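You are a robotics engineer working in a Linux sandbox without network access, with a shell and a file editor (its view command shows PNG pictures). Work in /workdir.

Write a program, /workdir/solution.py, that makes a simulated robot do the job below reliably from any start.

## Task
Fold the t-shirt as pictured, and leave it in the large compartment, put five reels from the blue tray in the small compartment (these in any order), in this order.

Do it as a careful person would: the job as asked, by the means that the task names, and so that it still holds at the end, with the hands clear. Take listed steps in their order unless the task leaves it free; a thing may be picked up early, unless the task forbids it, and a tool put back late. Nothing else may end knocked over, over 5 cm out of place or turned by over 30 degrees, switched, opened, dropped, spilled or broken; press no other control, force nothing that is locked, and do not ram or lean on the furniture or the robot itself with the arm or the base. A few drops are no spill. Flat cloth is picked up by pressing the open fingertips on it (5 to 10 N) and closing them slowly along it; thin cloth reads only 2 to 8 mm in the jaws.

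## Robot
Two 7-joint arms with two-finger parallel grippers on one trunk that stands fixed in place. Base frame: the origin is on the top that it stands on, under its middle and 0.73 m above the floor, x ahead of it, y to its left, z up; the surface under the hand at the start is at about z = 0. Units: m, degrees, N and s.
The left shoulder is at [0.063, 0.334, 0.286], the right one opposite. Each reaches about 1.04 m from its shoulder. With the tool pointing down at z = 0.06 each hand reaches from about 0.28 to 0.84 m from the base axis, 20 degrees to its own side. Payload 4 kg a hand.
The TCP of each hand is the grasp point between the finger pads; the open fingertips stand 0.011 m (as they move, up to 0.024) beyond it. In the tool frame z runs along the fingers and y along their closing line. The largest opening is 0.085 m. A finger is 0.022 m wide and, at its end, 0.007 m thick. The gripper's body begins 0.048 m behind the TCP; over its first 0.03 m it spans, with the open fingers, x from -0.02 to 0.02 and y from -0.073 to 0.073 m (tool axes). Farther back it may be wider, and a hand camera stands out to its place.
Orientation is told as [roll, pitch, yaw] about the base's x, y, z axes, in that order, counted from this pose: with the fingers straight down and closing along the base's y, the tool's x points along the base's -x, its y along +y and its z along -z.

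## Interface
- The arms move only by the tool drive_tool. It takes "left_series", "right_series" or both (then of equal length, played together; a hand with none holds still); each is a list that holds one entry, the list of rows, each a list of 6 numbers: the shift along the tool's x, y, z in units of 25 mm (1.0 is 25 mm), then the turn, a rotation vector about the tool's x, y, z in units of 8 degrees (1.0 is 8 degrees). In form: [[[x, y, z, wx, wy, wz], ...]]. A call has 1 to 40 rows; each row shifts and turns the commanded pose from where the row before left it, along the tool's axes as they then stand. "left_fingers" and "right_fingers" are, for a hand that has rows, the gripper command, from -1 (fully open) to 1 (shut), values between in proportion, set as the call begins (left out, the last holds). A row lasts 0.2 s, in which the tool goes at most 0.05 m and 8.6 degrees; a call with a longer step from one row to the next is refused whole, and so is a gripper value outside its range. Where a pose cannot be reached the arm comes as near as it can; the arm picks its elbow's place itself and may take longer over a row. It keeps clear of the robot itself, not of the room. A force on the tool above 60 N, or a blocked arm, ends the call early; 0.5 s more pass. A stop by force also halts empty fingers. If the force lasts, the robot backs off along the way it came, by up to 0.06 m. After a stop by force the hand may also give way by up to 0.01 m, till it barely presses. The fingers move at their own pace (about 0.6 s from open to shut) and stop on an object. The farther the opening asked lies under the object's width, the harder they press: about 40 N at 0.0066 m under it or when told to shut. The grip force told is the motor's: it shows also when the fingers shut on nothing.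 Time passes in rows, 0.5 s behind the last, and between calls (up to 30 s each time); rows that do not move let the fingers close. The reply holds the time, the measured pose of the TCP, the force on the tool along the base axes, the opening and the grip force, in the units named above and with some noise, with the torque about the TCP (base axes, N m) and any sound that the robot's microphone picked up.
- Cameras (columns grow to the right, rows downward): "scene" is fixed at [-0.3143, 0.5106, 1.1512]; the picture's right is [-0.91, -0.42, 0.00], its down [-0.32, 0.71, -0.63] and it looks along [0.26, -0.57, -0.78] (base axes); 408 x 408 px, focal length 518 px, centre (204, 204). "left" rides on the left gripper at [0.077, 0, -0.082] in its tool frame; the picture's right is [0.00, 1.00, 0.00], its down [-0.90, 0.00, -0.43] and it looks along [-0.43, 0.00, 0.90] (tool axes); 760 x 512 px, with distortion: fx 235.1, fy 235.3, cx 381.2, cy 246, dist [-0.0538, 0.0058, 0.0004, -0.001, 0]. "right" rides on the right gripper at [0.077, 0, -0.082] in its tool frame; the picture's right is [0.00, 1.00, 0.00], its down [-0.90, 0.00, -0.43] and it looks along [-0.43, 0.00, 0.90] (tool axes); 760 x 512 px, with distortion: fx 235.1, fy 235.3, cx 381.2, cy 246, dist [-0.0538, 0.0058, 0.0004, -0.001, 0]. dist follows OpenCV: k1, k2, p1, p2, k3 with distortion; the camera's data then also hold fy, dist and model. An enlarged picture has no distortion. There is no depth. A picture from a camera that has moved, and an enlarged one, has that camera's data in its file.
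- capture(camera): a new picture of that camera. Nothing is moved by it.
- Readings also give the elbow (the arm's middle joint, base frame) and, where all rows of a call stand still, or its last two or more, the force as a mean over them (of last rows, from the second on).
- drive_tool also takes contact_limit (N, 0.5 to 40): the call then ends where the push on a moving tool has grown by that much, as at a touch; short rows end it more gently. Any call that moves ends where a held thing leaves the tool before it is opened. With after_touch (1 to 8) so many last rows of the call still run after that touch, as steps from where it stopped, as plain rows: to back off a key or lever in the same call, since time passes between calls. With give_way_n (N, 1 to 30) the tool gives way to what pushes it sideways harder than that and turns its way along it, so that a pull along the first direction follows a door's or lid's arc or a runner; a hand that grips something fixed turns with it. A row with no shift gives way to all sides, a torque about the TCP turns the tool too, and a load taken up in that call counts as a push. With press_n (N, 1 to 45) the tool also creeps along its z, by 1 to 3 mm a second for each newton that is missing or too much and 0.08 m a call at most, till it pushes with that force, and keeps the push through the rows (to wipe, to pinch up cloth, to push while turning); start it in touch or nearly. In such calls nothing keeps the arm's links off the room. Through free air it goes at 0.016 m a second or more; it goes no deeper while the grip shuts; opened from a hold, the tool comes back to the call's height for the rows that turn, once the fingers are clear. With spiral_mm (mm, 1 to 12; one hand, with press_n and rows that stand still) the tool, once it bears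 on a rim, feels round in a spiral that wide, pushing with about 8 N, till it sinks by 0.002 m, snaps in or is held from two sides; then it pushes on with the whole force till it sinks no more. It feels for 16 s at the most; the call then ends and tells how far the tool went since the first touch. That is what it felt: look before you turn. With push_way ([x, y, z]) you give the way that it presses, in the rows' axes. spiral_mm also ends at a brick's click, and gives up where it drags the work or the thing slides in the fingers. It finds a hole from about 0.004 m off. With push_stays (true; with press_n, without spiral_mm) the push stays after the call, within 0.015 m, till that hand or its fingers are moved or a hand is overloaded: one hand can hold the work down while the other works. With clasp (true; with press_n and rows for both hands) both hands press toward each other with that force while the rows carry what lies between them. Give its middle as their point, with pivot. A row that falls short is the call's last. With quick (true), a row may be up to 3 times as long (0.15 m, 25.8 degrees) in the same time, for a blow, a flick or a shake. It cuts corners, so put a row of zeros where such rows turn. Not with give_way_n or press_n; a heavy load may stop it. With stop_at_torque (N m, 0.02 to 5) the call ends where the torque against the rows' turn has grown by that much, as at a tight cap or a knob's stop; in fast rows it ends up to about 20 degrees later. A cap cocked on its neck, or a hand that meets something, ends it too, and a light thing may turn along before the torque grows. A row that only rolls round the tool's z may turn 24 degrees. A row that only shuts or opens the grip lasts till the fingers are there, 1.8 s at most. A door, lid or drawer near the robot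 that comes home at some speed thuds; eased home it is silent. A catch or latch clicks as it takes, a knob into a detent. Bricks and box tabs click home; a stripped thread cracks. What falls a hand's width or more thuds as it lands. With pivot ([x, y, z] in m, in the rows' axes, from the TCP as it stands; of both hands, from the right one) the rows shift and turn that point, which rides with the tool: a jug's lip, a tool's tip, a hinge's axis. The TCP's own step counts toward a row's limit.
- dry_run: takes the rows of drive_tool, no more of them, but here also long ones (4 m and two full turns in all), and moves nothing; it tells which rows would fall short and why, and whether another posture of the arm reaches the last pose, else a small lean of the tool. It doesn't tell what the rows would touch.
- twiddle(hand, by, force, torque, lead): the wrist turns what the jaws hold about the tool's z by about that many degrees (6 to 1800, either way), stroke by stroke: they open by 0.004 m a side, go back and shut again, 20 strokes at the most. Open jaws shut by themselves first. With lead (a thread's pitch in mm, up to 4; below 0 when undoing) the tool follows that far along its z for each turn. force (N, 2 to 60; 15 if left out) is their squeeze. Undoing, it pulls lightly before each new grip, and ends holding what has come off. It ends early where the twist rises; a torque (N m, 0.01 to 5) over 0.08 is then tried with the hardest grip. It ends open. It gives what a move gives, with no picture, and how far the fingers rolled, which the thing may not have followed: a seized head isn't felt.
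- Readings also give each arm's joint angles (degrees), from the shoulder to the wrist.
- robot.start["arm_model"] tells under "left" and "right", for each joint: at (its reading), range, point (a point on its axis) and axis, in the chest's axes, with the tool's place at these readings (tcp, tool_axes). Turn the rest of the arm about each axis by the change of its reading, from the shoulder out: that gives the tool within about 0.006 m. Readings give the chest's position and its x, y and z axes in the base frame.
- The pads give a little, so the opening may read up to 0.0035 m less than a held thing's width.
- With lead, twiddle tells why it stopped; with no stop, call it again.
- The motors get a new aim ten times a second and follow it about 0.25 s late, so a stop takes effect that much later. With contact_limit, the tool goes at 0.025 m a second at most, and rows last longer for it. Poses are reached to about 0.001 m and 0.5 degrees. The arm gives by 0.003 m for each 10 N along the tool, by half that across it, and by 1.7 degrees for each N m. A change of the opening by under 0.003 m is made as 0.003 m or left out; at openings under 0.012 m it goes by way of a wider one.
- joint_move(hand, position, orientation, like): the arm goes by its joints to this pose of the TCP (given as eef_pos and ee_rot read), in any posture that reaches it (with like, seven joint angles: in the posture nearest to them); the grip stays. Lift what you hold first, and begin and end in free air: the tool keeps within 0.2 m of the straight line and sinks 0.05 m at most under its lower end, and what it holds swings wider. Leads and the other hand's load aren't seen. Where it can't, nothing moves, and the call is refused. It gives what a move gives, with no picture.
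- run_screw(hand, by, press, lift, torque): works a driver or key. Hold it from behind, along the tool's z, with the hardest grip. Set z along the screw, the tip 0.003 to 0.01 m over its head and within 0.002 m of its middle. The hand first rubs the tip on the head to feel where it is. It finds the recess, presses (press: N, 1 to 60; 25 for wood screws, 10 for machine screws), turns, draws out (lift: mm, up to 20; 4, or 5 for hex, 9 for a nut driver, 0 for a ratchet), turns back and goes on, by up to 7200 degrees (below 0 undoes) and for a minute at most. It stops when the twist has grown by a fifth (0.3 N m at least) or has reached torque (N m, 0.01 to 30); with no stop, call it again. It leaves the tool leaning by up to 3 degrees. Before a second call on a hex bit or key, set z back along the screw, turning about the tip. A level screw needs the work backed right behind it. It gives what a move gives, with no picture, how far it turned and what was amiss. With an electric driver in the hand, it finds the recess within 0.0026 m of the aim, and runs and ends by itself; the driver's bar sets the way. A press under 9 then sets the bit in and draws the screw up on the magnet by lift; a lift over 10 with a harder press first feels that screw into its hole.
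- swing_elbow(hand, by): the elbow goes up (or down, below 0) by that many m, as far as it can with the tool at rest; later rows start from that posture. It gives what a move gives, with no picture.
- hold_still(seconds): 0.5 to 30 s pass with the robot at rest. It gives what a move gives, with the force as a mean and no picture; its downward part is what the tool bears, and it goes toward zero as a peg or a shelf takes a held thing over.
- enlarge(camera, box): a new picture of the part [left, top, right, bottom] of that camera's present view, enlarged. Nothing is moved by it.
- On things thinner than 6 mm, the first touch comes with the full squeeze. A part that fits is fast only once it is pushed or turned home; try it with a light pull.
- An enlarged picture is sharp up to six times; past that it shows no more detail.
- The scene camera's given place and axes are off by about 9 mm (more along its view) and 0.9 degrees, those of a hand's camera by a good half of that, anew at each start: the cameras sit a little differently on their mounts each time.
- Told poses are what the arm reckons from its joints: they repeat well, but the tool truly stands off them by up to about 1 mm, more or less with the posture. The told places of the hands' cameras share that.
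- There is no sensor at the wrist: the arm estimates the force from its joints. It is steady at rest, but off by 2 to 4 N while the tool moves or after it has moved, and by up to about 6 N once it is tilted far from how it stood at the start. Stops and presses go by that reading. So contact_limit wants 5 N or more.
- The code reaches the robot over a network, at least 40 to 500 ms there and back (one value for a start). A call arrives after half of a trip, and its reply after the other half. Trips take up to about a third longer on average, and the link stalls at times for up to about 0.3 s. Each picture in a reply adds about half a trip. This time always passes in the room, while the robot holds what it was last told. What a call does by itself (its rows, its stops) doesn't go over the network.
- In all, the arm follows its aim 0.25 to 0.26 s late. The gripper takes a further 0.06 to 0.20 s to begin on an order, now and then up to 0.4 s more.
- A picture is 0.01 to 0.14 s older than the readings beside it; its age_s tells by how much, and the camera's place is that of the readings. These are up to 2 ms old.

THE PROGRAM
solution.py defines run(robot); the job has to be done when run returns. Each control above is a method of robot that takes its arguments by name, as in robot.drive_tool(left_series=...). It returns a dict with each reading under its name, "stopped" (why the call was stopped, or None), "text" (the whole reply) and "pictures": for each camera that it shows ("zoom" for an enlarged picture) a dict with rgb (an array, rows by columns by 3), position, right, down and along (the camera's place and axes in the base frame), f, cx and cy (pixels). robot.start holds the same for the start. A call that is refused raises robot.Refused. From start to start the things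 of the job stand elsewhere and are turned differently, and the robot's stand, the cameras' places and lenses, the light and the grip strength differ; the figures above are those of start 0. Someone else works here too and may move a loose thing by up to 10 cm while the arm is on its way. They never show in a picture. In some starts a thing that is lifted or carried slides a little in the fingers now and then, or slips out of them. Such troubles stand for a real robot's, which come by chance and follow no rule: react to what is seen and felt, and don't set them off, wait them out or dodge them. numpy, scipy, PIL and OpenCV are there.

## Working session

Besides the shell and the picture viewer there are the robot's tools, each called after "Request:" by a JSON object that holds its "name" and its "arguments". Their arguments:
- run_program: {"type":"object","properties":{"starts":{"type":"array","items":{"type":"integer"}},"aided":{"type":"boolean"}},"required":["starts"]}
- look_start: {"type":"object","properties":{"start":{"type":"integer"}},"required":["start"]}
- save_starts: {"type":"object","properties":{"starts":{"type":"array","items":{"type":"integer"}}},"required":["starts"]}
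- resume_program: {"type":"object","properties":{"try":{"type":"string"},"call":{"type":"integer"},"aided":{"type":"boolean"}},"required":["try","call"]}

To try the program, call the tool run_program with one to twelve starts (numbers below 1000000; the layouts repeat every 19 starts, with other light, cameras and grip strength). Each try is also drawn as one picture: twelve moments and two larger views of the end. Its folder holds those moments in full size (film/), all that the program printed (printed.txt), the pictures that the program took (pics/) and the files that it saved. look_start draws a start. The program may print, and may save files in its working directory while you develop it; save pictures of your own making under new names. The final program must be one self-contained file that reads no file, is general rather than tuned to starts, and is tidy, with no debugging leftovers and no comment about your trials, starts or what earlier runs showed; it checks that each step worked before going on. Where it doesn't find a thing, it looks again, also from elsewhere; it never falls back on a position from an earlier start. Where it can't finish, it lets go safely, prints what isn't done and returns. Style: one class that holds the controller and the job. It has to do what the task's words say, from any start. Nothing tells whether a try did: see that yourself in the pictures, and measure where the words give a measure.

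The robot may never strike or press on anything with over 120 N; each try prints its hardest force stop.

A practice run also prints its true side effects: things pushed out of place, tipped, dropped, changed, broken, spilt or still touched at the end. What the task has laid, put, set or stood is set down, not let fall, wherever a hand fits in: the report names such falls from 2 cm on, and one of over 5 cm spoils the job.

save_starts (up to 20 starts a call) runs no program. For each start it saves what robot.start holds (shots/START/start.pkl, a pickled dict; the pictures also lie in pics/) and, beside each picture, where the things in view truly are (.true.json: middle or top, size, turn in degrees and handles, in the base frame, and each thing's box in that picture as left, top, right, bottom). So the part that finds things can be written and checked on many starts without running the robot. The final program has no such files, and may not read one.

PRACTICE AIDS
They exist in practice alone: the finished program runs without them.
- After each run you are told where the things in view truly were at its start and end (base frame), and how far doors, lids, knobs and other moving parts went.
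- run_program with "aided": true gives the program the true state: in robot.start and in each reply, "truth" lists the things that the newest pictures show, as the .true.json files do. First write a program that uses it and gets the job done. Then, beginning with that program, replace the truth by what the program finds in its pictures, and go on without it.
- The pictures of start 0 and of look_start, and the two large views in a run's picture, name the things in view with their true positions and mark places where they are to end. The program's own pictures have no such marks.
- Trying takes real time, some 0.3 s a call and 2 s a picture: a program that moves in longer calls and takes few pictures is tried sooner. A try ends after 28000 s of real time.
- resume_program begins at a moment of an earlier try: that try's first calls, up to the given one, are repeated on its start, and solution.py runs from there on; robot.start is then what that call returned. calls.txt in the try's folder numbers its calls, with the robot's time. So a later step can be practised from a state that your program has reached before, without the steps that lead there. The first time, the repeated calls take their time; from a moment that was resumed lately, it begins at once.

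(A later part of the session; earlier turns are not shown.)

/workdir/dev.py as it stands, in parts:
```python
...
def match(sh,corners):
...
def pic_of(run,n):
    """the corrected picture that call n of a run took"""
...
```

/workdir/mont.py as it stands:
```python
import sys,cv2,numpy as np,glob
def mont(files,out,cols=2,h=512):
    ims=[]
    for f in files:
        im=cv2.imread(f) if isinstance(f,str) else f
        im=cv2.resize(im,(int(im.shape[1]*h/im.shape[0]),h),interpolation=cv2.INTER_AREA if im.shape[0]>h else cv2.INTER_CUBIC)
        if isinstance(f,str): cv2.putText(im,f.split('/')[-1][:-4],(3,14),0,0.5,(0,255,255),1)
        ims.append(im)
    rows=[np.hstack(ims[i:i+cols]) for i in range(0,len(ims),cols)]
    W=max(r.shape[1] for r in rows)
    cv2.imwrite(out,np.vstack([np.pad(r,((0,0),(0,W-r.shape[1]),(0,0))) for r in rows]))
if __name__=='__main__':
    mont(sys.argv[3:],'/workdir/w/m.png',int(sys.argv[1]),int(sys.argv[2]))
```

```bash
cd /workdir; cat > summ.py <<'E'
import sys,glob,re
# one line per start: the chain of steps
for R in sorted(glob.glob('/workdir/runs/'+sys.argv[1])):
    out=[]; L=open(R+'/log.txt').read().split('\n')
    for l in L:
        m=re.match(r'>+ (\w+) @(\d+) (\d+)s',l)
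        if m and m[1] in 'shake_out take_sleeves lay_by_hem swap_hem fold_sides fold_hem turn_into_tray inspect pack_reels return_tray return_leaflet look_for shift'.split(): out.append(f"{m[1].replace('_','')[:7]}@{m[2]}")
        if m and m[1]=='draw_out': out.append('d')
        m=re.match(r'<+ (\w+) FAILED @(\d+) (.*)',l)
        if m and not (out and out[-1].startswith('!') and f'@{m[2]}' in out[-1]): out.append(f"!{m[1]}@{m[2]}({' '.join(m[3].split()[1:4])})")
    print(R.split('/')[-1][4:],re.findall(r'#\d+ (\d+s/\d+)','\n'.join(L))[-1],' '.join(out))
E
python3 summ.py '023_*'; for R in runs/023_*; do echo $R | cut -c10-; awk '/^#/{a=b;b=$0} /FAILED.*fell short/{ if (b!=last) {print "  ",$2,$7,"|",substr(a,1,100),"|",substr(b,1,100)}; last=b}' $R/log.txt | sed 's/ F\[[^]]*\]//g; s/[0-9]*s\/[0-9]* //g' | cut -c1-215 | head -7; done
```

```text
start19 605s/4227 shakeou@43 d d takesle@71 laybyhe@81 foldsid@93 !fold_sides@129(sides did not) !put_down_cloth@130(left hand fell) !put_down_cloth@131(left hand fell) !put_down_cloth@132(left hand fell) shakeou@137 d d takesle@165 laybyhe@175 laybyhe@187 laybyhe@199 shakeou@211 d d !spread@235(shirt would not) returnl@237
start20 66s/102 !slide_leaflet@20(left hand fell) returnl@22 !slide_leaflet@25(left hand fell)
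start21 536s/3441 shakeou@43 d d takesle@71 laybyhe@81 laybyhe@92 !pinch@93(left hand fell) laybyhe@98 !pinch@99(left hand fell) shakeou@103 d takesle@121 !take_sleeves@121(corner of the) !put_down_cloth@122(left hand fell) !put_down_cloth@123(left hand fell) !put_down_cloth@124(left hand fell) takesle@129 !take_sleeves@129(corner of the) !put_down_cloth@130(left hand fell) !put_down_cloth@131(left hand fell) !put_down_cloth@132(left hand fell) shakeou@137 d takesle@155 laybyhe@165 laybyhe@176 swaphem@179 !spread@196(shirt would not) returnl@198
start22 608s/4265 shakeou@43 d d shakeou@71 d takesle@88 shakeou@98 d d shakeou@125 d laybyhe@142 swaphem@147 laybyhe@166 laybyhe@178 !pinch@179(left hand fell) shakeou@185 d d !spread@209(shirt would not) returnl@211 lookfor@235 lookfor@241 lookfor@247 lookfor@253 !slide_leaflet@257(leaflet is not)
start23 610s/3443 shakeou@43 d d takesle@70 shakeou@80 d takesle@98 laybyhe@108 laybyhe@120 !pinch@121(right hand fell) laybyhe@126 !pinch@127(right hand fell) shakeou@131 d takesle@149 laybyhe@159 laybyhe@171 !pinch@172(right hand fell) laybyhe@176 !pinch@177(right hand fell) shakeou@181 d takesle@199 !spread@206(shirt would not) returnl@208 lookfor@220 lookfor@226 lookfor@236 lookfor@242 lookfor@248 lookfor@254 !slide_leaflet@258(leaflet is not)
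start24 609s/3017 shakeou@44 d d takesle@72 laybyhe@82 laybyhe@93 !pinch@94(left hand fell) laybyhe@99 !pinch@100(left hand fell) shakeou@105 !pinch@107(right hand fell) laybyhe@112 !pinch@113(left hand fell) laybyhe@117 !pinch@118(left hand fell) laybyhe@122 !pinch@123(left hand fell) shakeou@127 d takesle@145 laybyhe@156 laybyhe@167 !pinch@168(left hand fell) laybyhe@173 !pinch@174(left hand fell) shakeou@179 !pinch@181(right hand fell) laybyhe@186 !pinch@187(right hand fell) laybyhe@191 !pinch@192(right hand fell) laybyhe@196 !pinch@197(right hand fell) !spread@198(shirt would not) returnl@200 lookfor@224 lookfor@233 lookfor@242 lookfor@251 !slide_leaflet@258(leaflet is not)
start25 362s/2469 shakeou@43 d d takesle@72 laybyhe@82 foldsid@94 foldhem@131 !fold_hem@140(right hand fell) !put_down_cloth@141(left hand fell) !put_down_cloth@142(left hand fell) !put_down_cloth@143(left hand fell) !spread@146(left hand fell) returnl@148
start26 632s/3475 shakeou@44 d d takesle@72 laybyhe@82 laybyhe@94 !pinch@95(left hand fell) laybyhe@100 !pinch@101(left hand fell) shakeou@106 d takesle@123 laybyhe@134 laybyhe@146 swaphem@149 laybyhe@169 shakeou@182 d takesle@200 !spread@207(shirt would not) returnl@209 lookfor@221 lookfor@231 lookfor@246 lookfor@255 lookfor@262 lookfor@268 !slide_leaflet@272(leaflet is not)
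start27 104s/214 !slide_leaflet@55(leaflet did not) returnl@57
start28 578s/3552 shakeou@44 d d takesle@72 laybyhe@82 swaphem@87 laybyhe@107 !pinch@108(in row 8) laybyhe@114 !pinch@115(left hand fell) shakeou@121 d takesle@139 laybyhe@149 foldsid@160 !fold_sides@178(first side did) !put_down_cloth@179(left hand fell) !put_down_cloth@180(left hand fell) !put_down_cloth@181(left hand fell) shakeou@186 d d !spread@210(shirt would not) returnl@212
start29 585s/4210 shakeou@43 d d shakeou@71 d d shakeou@98 d takesle@116 !take_sleeves@116(corner of the) !put_down_cloth@117(left hand fell) !put_down_cloth@118(left hand fell) !put_down_cloth@119(left hand fell) takesle@124 !take_sleeves@124(corner of the) !put_down_cloth@125(left hand fell) !put_down_cloth@126(left hand fell) !put_down_cloth@127(left hand fell) shakeou@132 d d shakeou@159 d takesle@177 laybyhe@187 laybyhe@199 swaphem@202 !spread@219(shirt would not) returnl@221
start30 502s/3248 shakeou@43 d d takesle@71 laybyhe@81 swaphem@86 foldsid@106 foldhem@143 !fold_hem@152(right hand fell) !put_down_cloth@153(left hand fell) !put_down_cloth@154(left hand fell) !put_down_cloth@155(left hand fell) shakeou@161 d !shake_out@174(left hand fell) !spread@178(left hand fell) returnl@180
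start19
   put_down_cloth hand | #130 l [375,-150,402] [0,5,0] g29.6 q[53,46,-6,18,0,117,122]  | #130 r [331,-519,356] [0,0,-180] g29.9 q[-20,2,15,95,0,82,36] 
   put_down_cloth hand | #131 l [374,-149,404] [0,5,0] g29.6 q[53,46,-6,18,0,117,122]  | #131 r [331,-519,382] [0,0,-180] g29.9 q[-20,1,15,91,0,87,36] 
   put_down_cloth hand | #132 l [374,-148,407] [0,5,0] g29.6 q[53,46,-6,17,0,118,122]  | #132 r [331,-520,406] [0,0,-180] g29.9 q[-20,1,15,86,0,91,36] 
start20
   slide_leaflet hand | #19 r [330,-521,330] [0,0,180] g85.3 q[-63,4,-30,98,2,77,32]  | #20 l [88,529,304] [-12,68,82] g50.5 q[-85,36,7,95,-6,117,-175] 
   slide_leaflet hand | #24 lJ [332,171,329] [0,0,-180] g70.5 q[4,2,-27,100,1,77,-32]  | #25 l [86,541,304] [59,49,160] g50.5 q[54,-52,120,93,3,117,99] 
start21
   pinch hand | #93 l [183,-12,108] [0,0,88] g32.3 q[95,26,33,119,-22,39,44]  | #93 r [187,-289,113] [4,-37,-96] g32.1 q[-83,-35,-124,139,-1,44,46] 
   pinch hand | #99 l [181,-13,108] [0,0,88] g31.6 q[80,24,13,119,-9,37,31]  | #99 r [185,-283,112] [3,-37,-94] g32.1 q[19,44,-61,137,42,71,-33] 
   put_down_cloth hand | #122 l [376,-149,406] [-1,5,0] g30.4 q[52,45,-12,19,4,117,121]  | #122 r [330,-519,355] [0,0,-180] g30.4 q[-50,2,-15,94,0,82,34] 
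   put_down_cloth hand | #123 l [374,-148,409] [-1,5,0] g30.0 q[53,45,-6,18,0,117,122]  | #123 r [330,-519,380] [0,0,-180] g30.4 q[-50,2,-15,90,0,86,34] 
   put_down_cloth hand | #124 l [375,-148,410] [-1,5,0] g30.4 q[53,46,-6,17,0,118,122]  | #124 r [330,-520,406] [0,0,-180] g30.4 q[-49,2,-15,86,0,91,34] 
   put_down_cloth hand | #130 l [372,-150,402] [0,5,-1] g30.0 q[53,46,-5,19,0,117,122]  | #130 r [330,-520,356] [0,0,-180] g30.4 q[-48,3,-14,94,0,82,34] 
   put_down_cloth hand | #131 l [371,-150,404] [0,5,-1] g30.0 q[53,46,-5,18,0,117,122]  | #131 r [330,-520,381] [0,0,-180] g30.4 q[-48,2,-14,90,0,87,34] 
start22
   pinch hand | #179 l [179,-22,109] [0,0,86] g32.3 q[95,27,32,117,-22,40,46]  | #179 r [183,-298,118] [5,-36,-101] g32.1 q[-86,-32,-125,140,1,44,41] 
start23
   pinch hand | #121 l [178,-7,54] [0,0,88] g32.0 q[84,31,18,123,-20,27,41]  | #121 r [173,-280,70] [1,-39,-93] g31.5 q[32,46,-44,138,44,59,-31] 
   pinch hand | #127 l [176,-7,54] [0,0,89] g31.5 q[79,31,12,123,-14,26,35]  | #127 r [173,-281,70] [1,-39,-93] g31.5 q[34,44,-40,138,42,57,-28] 
   pinch hand | #172 l [176,-10,54] [0,0,88] g32.5 q[77,31,8,122,-9,27,30]  | #172 r [169,-281,84] [1,-38,-94] g31.5 q[33,41,-41,138,38,58,-26] 
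   pinch hand | #177 l [175,-10,53] [0,0,88] g32.0 q[74,31,4,122,-5,26,26]  | #177 r [170,-282,80] [1,-39,-94] g31.5 q[34,42,-40,138,39,57,-26] 
start24
   pinch hand | #94 l [185,-12,109] [0,0,89] g32.0 q[94,26,33,119,-22,40,44]  | #94 r [194,-302,119] [6,-38,-98] g31.6 q[-76,-44,-108,139,-12,46,63] 
   pinch hand | #100 l [186,-13,108] [0,0,89] g32.4 q[96,27,35,119,-23,40,46]  | #100 r [191,-301,120] [6,-38,-98] g31.6 q[-76,-42,-111,139,-9,46,59] 
   pinch hand | #106 l [328,170,329] [0,0,-179] g85.3 q[55,0,25,102,0,77,-31]  | #107 r [193,-282,188] [-9,-34,-73] g39.6 q[-104,-104,-18,133,-27,112,-171] 
   pinch hand | #113 l [185,-14,109] [0,0,89] g31.6 q[76,24,9,118,-6,37,27]  | #113 r [187,-293,112] [4,-39,-94] g32.8 q[26,39,-50,138,39,66,-26] 
   pinch hand | #118 l [185,-14,109] [0,0,88] g31.6 q[82,24,16,118,-10,38,32]  | #118 r [186,-293,110] [3,-39,-94] g32.8 q[29,37,-44,138,38,63,-23] 
   pinch hand | #123 l [186,-14,109] [0,0,89] g32.0 q[72,24,4,118,-2,37,24]  | #123 r [186,-293,110] [3,-39,-94] g32.8 q[29,37,-44,138,38,63,-23] 
   pinch hand | #168 l [187,-8,109] [0,0,90] g32.8 q[93,26,32,119,-22,39,43]  | #168 r [187,-293,113] [4,-39,-94] g31.6 q[-74,-44,-112,139,-11,46,61] 
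start25
   fold_hem hand | #140 l [543,-74,86] [19,-19,-97] g20.0 q[41,42,6,95,-33,18,-93]  | #140 r [541,-207,68] [-19,19,83] g20.5 q[-9,73,-79,103,92,96,175] 
   put_down_cloth hand | #141 l [542,-74,111] [19,-19,-97] g29.9 q[42,39,9,95,-32,22,-95]  | #141 r [541,-208,73] [-19,19,83] g30.4 q[-10,73,-80,103,92,98,175] 
   put_down_cloth hand | #142 l [543,-74,136] [19,-19,-97] g29.9 q[44,37,11,93,-31,26,-97]  | #142 r [541,-209,78] [-19,19,83] g30.4 q[-10,73,-82,102,92,99,175] 
   put_down_cloth hand | #143 l [542,-73,161] [19,-19,-97] g29.9 q[45,35,13,92,-29,29,-99]  | #143 r [542,-210,83] [-20,19,82] g30.4 q[-10,73,-83,103,93,100,175] 
   spread hand | #146 l [540,-71,182] [19,-18,-97] g49.9 q[46,33,15,91,-28,33,-101]  | #146 r [541,-214,99] [-20,18,81] g50.4 q[-11,75,-87,102,93,104,175] 
start26
   pinch hand | #95 l [187,-11,107] [0,0,86] g32.0 q[94,26,32,119,-21,39,46]  | #95 r [179,-298,117] [5,-38,-101] g32.0 q[-77,-42,-112,139,-11,48,57] 
   pinch hand | #101 l [184,-12,109] [0,0,86] g32.0 q[93,26,32,119,-21,40,46]  | #101 r [178,-301,120] [5,-38,-101] g32.0 q[-75,-43,-108,139,-13,48,61] 
start27
start28
   pinch hand | #115 l [186,-8,88] [0,0,88] g32.3 q[92,28,30,121,-24,35,47]  | #115 r [164,-276,84] [2,-39,-93] g32.3 q[65,33,-1,139,20,45,1] 
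   put_down_cloth hand | #179 l [373,-149,405] [0,5,0] g30.4 q[53,45,-7,19,1,117,122]  | #179 r [330,-519,356] [0,0,180] g30.1 q[-57,3,-23,94,1,82,33] 
   put_down_cloth hand | #180 l [373,-149,407] [0,5,0] g30.4 q[53,46,-7,18,1,118,122]  | #180 r [330,-519,382] [0,0,180] g30.1 q[-56,3,-23,89,1,87,33] 
   put_down_cloth hand | #181 l [373,-148,410] [-1,4,0] g30.4 q[53,45,-7,19,1,117,122]  | #181 r [331,-520,406] [0,0,180] g30.1 q[-56,3,-22,85,1,91,33] 
start29
   put_down_cloth hand | #117 l [374,-150,402] [0,5,0] g30.4 q[53,46,-6,19,0,117,122]  | #117 r [329,-518,355] [0,0,180] g29.5 q[-47,2,-12,94,0,82,34] 
   put_down_cloth hand | #118 l [374,-148,409] [-1,5,0] g30.4 q[54,45,-1,18,-4,117,123]  | #118 r [328,-518,380] [0,0,180] g29.5 q[-46,2,-12,90,0,87,34] 
   put_down_cloth hand | #119 l [373,-148,411] [-1,5,0] g30.4 q[53,44,-5,19,0,117,122]  | #119 r [329,-518,405] [0,0,180] g29.5 q[-46,2,-12,86,0,91,34] 
   put_down_cloth hand | #125 l [373,-148,413] [-1,4,0] g30.4 q[51,45,-17,18,9,117,120]  | #125 r [330,-520,380] [0,0,180] g29.5 q[-46,2,-11,90,0,86,35] 
   put_down_cloth hand | #126 l [372,-148,416] [-1,4,0] g30.4 q[53,44,-6,19,0,117,122]  | #126 r [330,-520,405] [0,0,180] g29.5 q[-46,2,-11,86,0,91,35] 
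   put_down_cloth hand | #127 l [372,-147,419] [-1,4,0] g30.4 q[53,44,-6,18,1,117,122]  | #127 r [330,-520,430] [0,0,180] g29.5 q[-45,2,-10,81,0,96,34] 
start30
   fold_hem hand | #152 l [525,-61,85] [19,-19,-94] g19.6 q[39,40,2,101,-26,13,-102]  | #152 r [529,-194,82] [-19,19,86] g20.1 q[-8,72,-81,104,92,98,175] 
   put_down_cloth hand | #153 l [525,-60,111] [19,-19,-94] g29.6 q[41,37,5,100,-25,17,-103]  | #153 r [529,-195,86] [-19,19,86] g29.9 q[-8,74,-84,104,92,101,175] 
   put_down_cloth hand | #154 l [525,-61,136] [19,-19,-94] g29.9 q[42,35,7,99,-24,21,-105]  | #154 r [529,-196,92] [-20,19,85] g29.9 q[-9,74,-86,104,93,103,175] 
   put_down_cloth hand | #155 l [524,-60,160] [19,-19,-94] g29.6 q[43,32,8,97,-22,25,-107]  | #155 r [529,-198,97] [-20,18,85] g29.9 q[-9,75,-87,104,93,104,175] 
   shake_out hand | #173 l [500,331,104] [0,0,90] g40.5 q[23,35,36,105,-27,47,115]  | #174 l [410,246,245] [0,0,137] g40.5 q[73,31,89,108,-33,74,68] 
   spread hand | #178 l [411,246,295] [0,0,137] g30.4 q[76,28,93,101,-29,82,65]  | #178 r [456,128,127] [0,0,-90] g39.9 q[22,73,-84,62,72,92,4] 
```

```bash
cd /workdir && cat > after.py <<'E'
import sys,glob,re,cv2
from mont import mont
# snapshots of the spread loop that follow a given step
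pat,step,cols,h=sys.argv[1],sys.argv[2],int(sys.argv[3]),int(sys.argv[4])
ims=[]
for R in sorted(glob.glob('/workdir/runs/'+pat)):
    L=open(R+'/log.txt').read().split('\n'); on=False
    for i,l in enumerate(L):
        if re.match(r'>>>> (%s) '%step,l): on=True
        elif re.match(r'>>>> (shake_out|take_sleeves|lay_by_hem|recover)',l) or 'FAILED' in l: on=False
        if on and l.startswith('   shirt s') and L[i+1].startswith('   match 4'):
            f=l.split()[1]; im=cv2.imread(R+'/'+f)[:560,70:730]; nxt=[m.split()[1] for m in L[i:] if m.startswith('>')][:1]
            t=f"{R[-2:]} {f[:4]} {' '.join(L[i+1].split()[2:])} {L[i+2].split()[-1] if 'settle' in L[i+2] else ''} {nxt[0][:8] if nxt else ''}"
            cv2.putText(im,t,(3,545),0,0.68,(255,0,0),2); ims.append(im); on=False
print(len(ims)); a=int(sys.argv[5]) if len(sys.argv)>5 else 0
mont(ims[a:a+24],'/workdir/w/m.png',cols,h)
E
python3 after.py '023_*' lay_by_hem 5 330
```

```text
21
```

View /workdir/w/m.png

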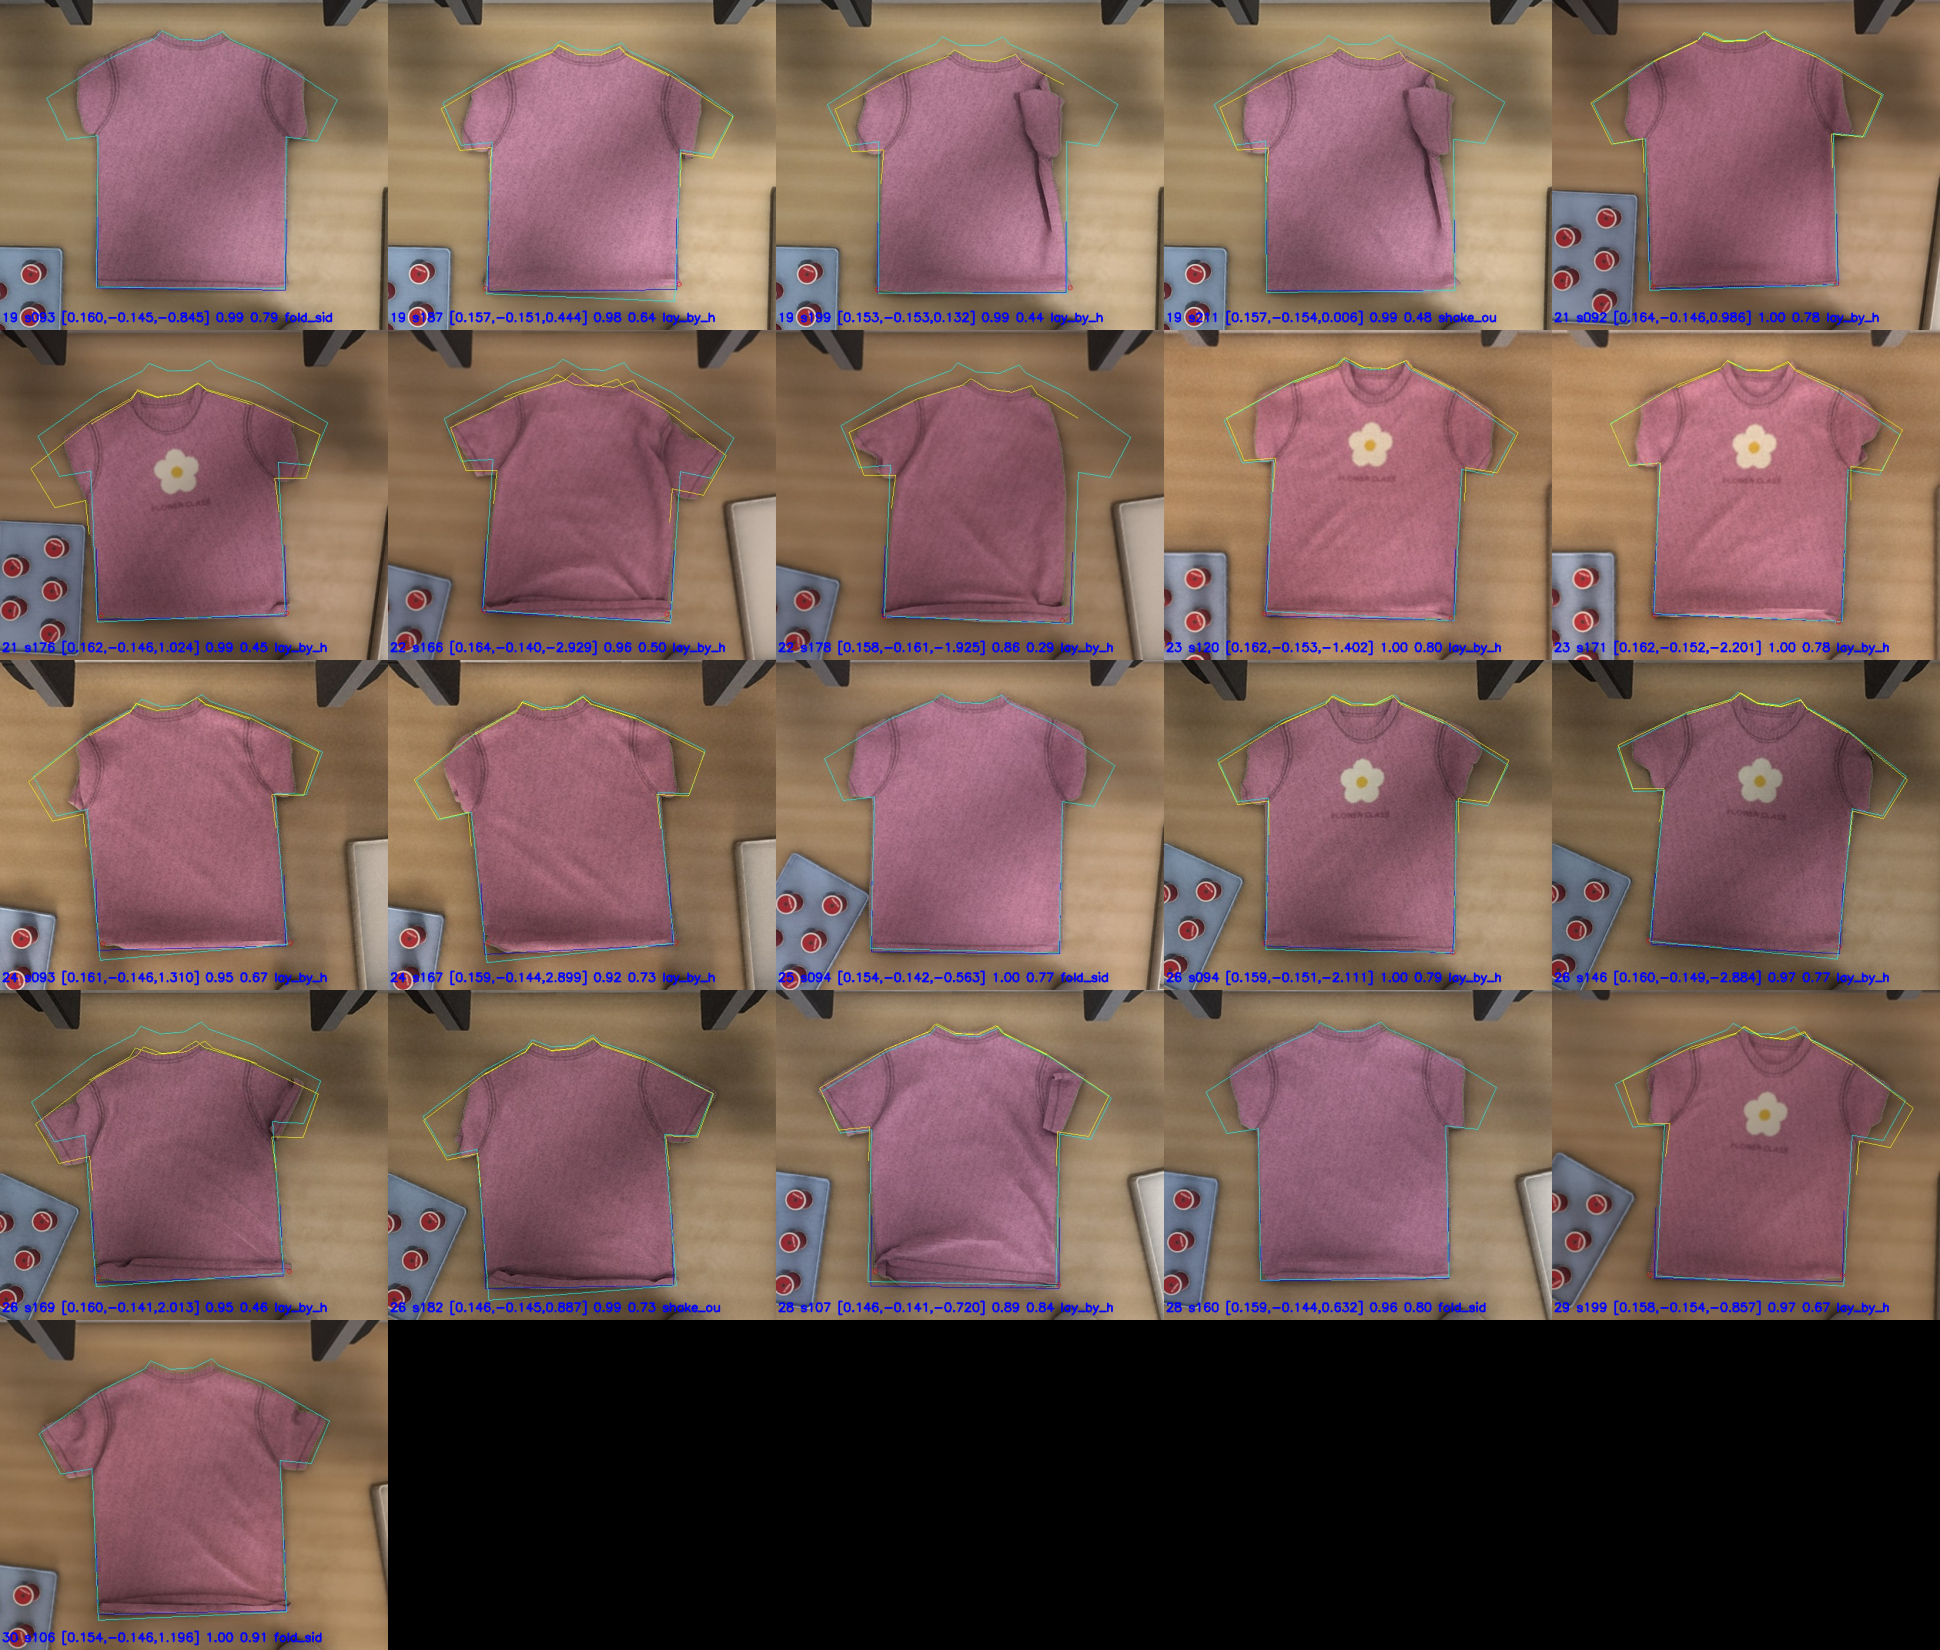

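```bash
cd /workdir && grep -h "shirt s" runs/023_start23/log.txt | sed -n '7,9p'; grep -A22 "lay_by_hem @82" runs/023_start26/log.txt | grep -v "S top" | cut -c1-150 | head -22; P() { python3 -c "
from dev import *
print(pic_of('$1',$2)['file'])"; }; python3 mont.py 4 350 runs/023_start26/s087.jpg $(P 023_start26 87) runs/023_start23/s113.jpg $(P 023_start23 113) runs/023_start19/s{102,112,121,129}.jpg runs/023_start28/s{160,169,178}.jpg runs/023_start25/s{103,113,122,131}.jpg runs/023_start30/s{115,125,134,143}.jpg; ls runs/023_start{19,25,28,30}/s1*.jpg | cut -c15- | tr '\n' ' '
```

```text
   shirt s098.jpg mid[443,-151] area 0.084 print 0.00
   shirt s108.jpg mid[425,-149] area 0.105 print 0.00
   shirt s113.jpg mid[482,-77] area 0.062 print 0.10
>>>> lay_by_hem @82 170s shirt [0.256,-0.157,2.152]
>>>>> take_hem @82 170s shirt [0.256,-0.157,2.152]
   tip guess[250,3] -> [264,6]
   tip guess[262,-317] -> [268,-314]
>>>>>> pinch @82 170s {left:([0.275,-0.009,0.024],<(3, 3)>),right:([0.277,-0.290,0.023],<(3, 3)>)}
#83 174s/1341 l [276,-8,55] [0,0,92] F[1,-1,-1] g32.5 q[71,35,20,114,-20,33,50] 
#83 174s/1341 r [278,-289,52] [0,-21,-88] F[-2,-1,2] g32.0 q[12,34,-30,139,57,40,-2] 
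#84 175s/1355 l [275,-9,26] [0,0,92] F[2,-2,5] g32.8 q[69,38,17,115,-22,28,51] 
#84 175s/1355 r [277,-291,27] [0,-21,-88] F[0,3,3] g32.0 q[15,38,-26,140,65,37,-10] 
#85 181s/1413 l [274,-9,27] [0,0,92] F[1,-2,4] g3.6 q[69,38,16,115,-22,28,51] 
#85 181s/1413 r [278,-290,28] [0,-21,-88] F[0,3,5] g3.1 q[15,38,-26,140,65,37,-10] 
#86 187s/1479 l [369,-4,202] [0,0,90] F[0,-1,-1] g3.1 q[66,26,28,94,-13,61,55] 
#86 187s/1479 r [370,-295,202] [0,0,-90] F[0,2,0] g3.1 q[-46,20,-66,117,22,56,58] 
#87 187s capture left
   shirt s087.jpg mid[480,-81] area 0.068 print 0.30
#88 190s/1503 l [185,-5,42] [0,0,90] F[1,-2,0] g3.1 q[83,33,19,123,-24,26,44] 
#88 190s/1503 r [194,-292,40] [-23,-8,-90] F[1,2,0] g3.1 q[-13,42,-41,139,38,39,25] 
#89 191s/1511 l [186,-5,43] [0,0,90] F[1,-1,0] g40.3 q[83,33,19,123,-24,26,44] 
19/s102.jpg 19/s111.jpg 19/s120.jpg 19/s129.jpg 19/s137.jpg 19/s144.jpg 19/s155.jpg 19/s165.jpg 19/s175.jpg 19/s180.jpg 19/s187.jpg 19/s192.jpg 19/s199.jpg 25/s103.jpg 25/s112.jpg 25/s121.jpg 25/s131.jpg 25/s137.jpg 28/s101.jpg 28/s107.jpg 28/s114.jpg 28/s121.jpg 28/s129.jpg 28/s139.jpg 28/s149.jpg 28/s154.jpg 28/s160.jpg 28/s169.jpg 28/s178.jpg 28/s186.jpg 28/s193.jpg 30/s100.jpg 30/s106.jpg 30/s115.jpg 30/s124.jpg 30/s133.jpg 30/s143.jpg 30/s149.jpg 30/s161.jpg 30/s168.jpg [ WARN:0@0.055] global loadsave.cpp:275 findDecoder imread_('runs/023_start19/s112.jpg'): can't open/read file: check file path/integrity
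Traceback (most recent call last):
  File "/workdir/mont.py", line 13, in <module>
    mont(sys.argv[3:],'/workdir/w/m.png',int(sys.argv[1]),int(sys.argv[2]))
    ~~~~^^^^^^^^^^^^^^^^^^^^^^^^^^^^^^^^^^^^^^^^^^^^^^^^^^^^^^^^^^^^^^^^^^^
  File "/workdir/mont.py", line 6, in mont
    im=cv2.resize(im,(int(im.shape[1]*h/im.shape[0]),h),interpolation=cv2.INTER_AREA if im.shape[0]>h else cv2.INTER_CUBIC)
                          ^^^^^^^^
AttributeError: 'NoneType' object has no attribute 'shape'
```

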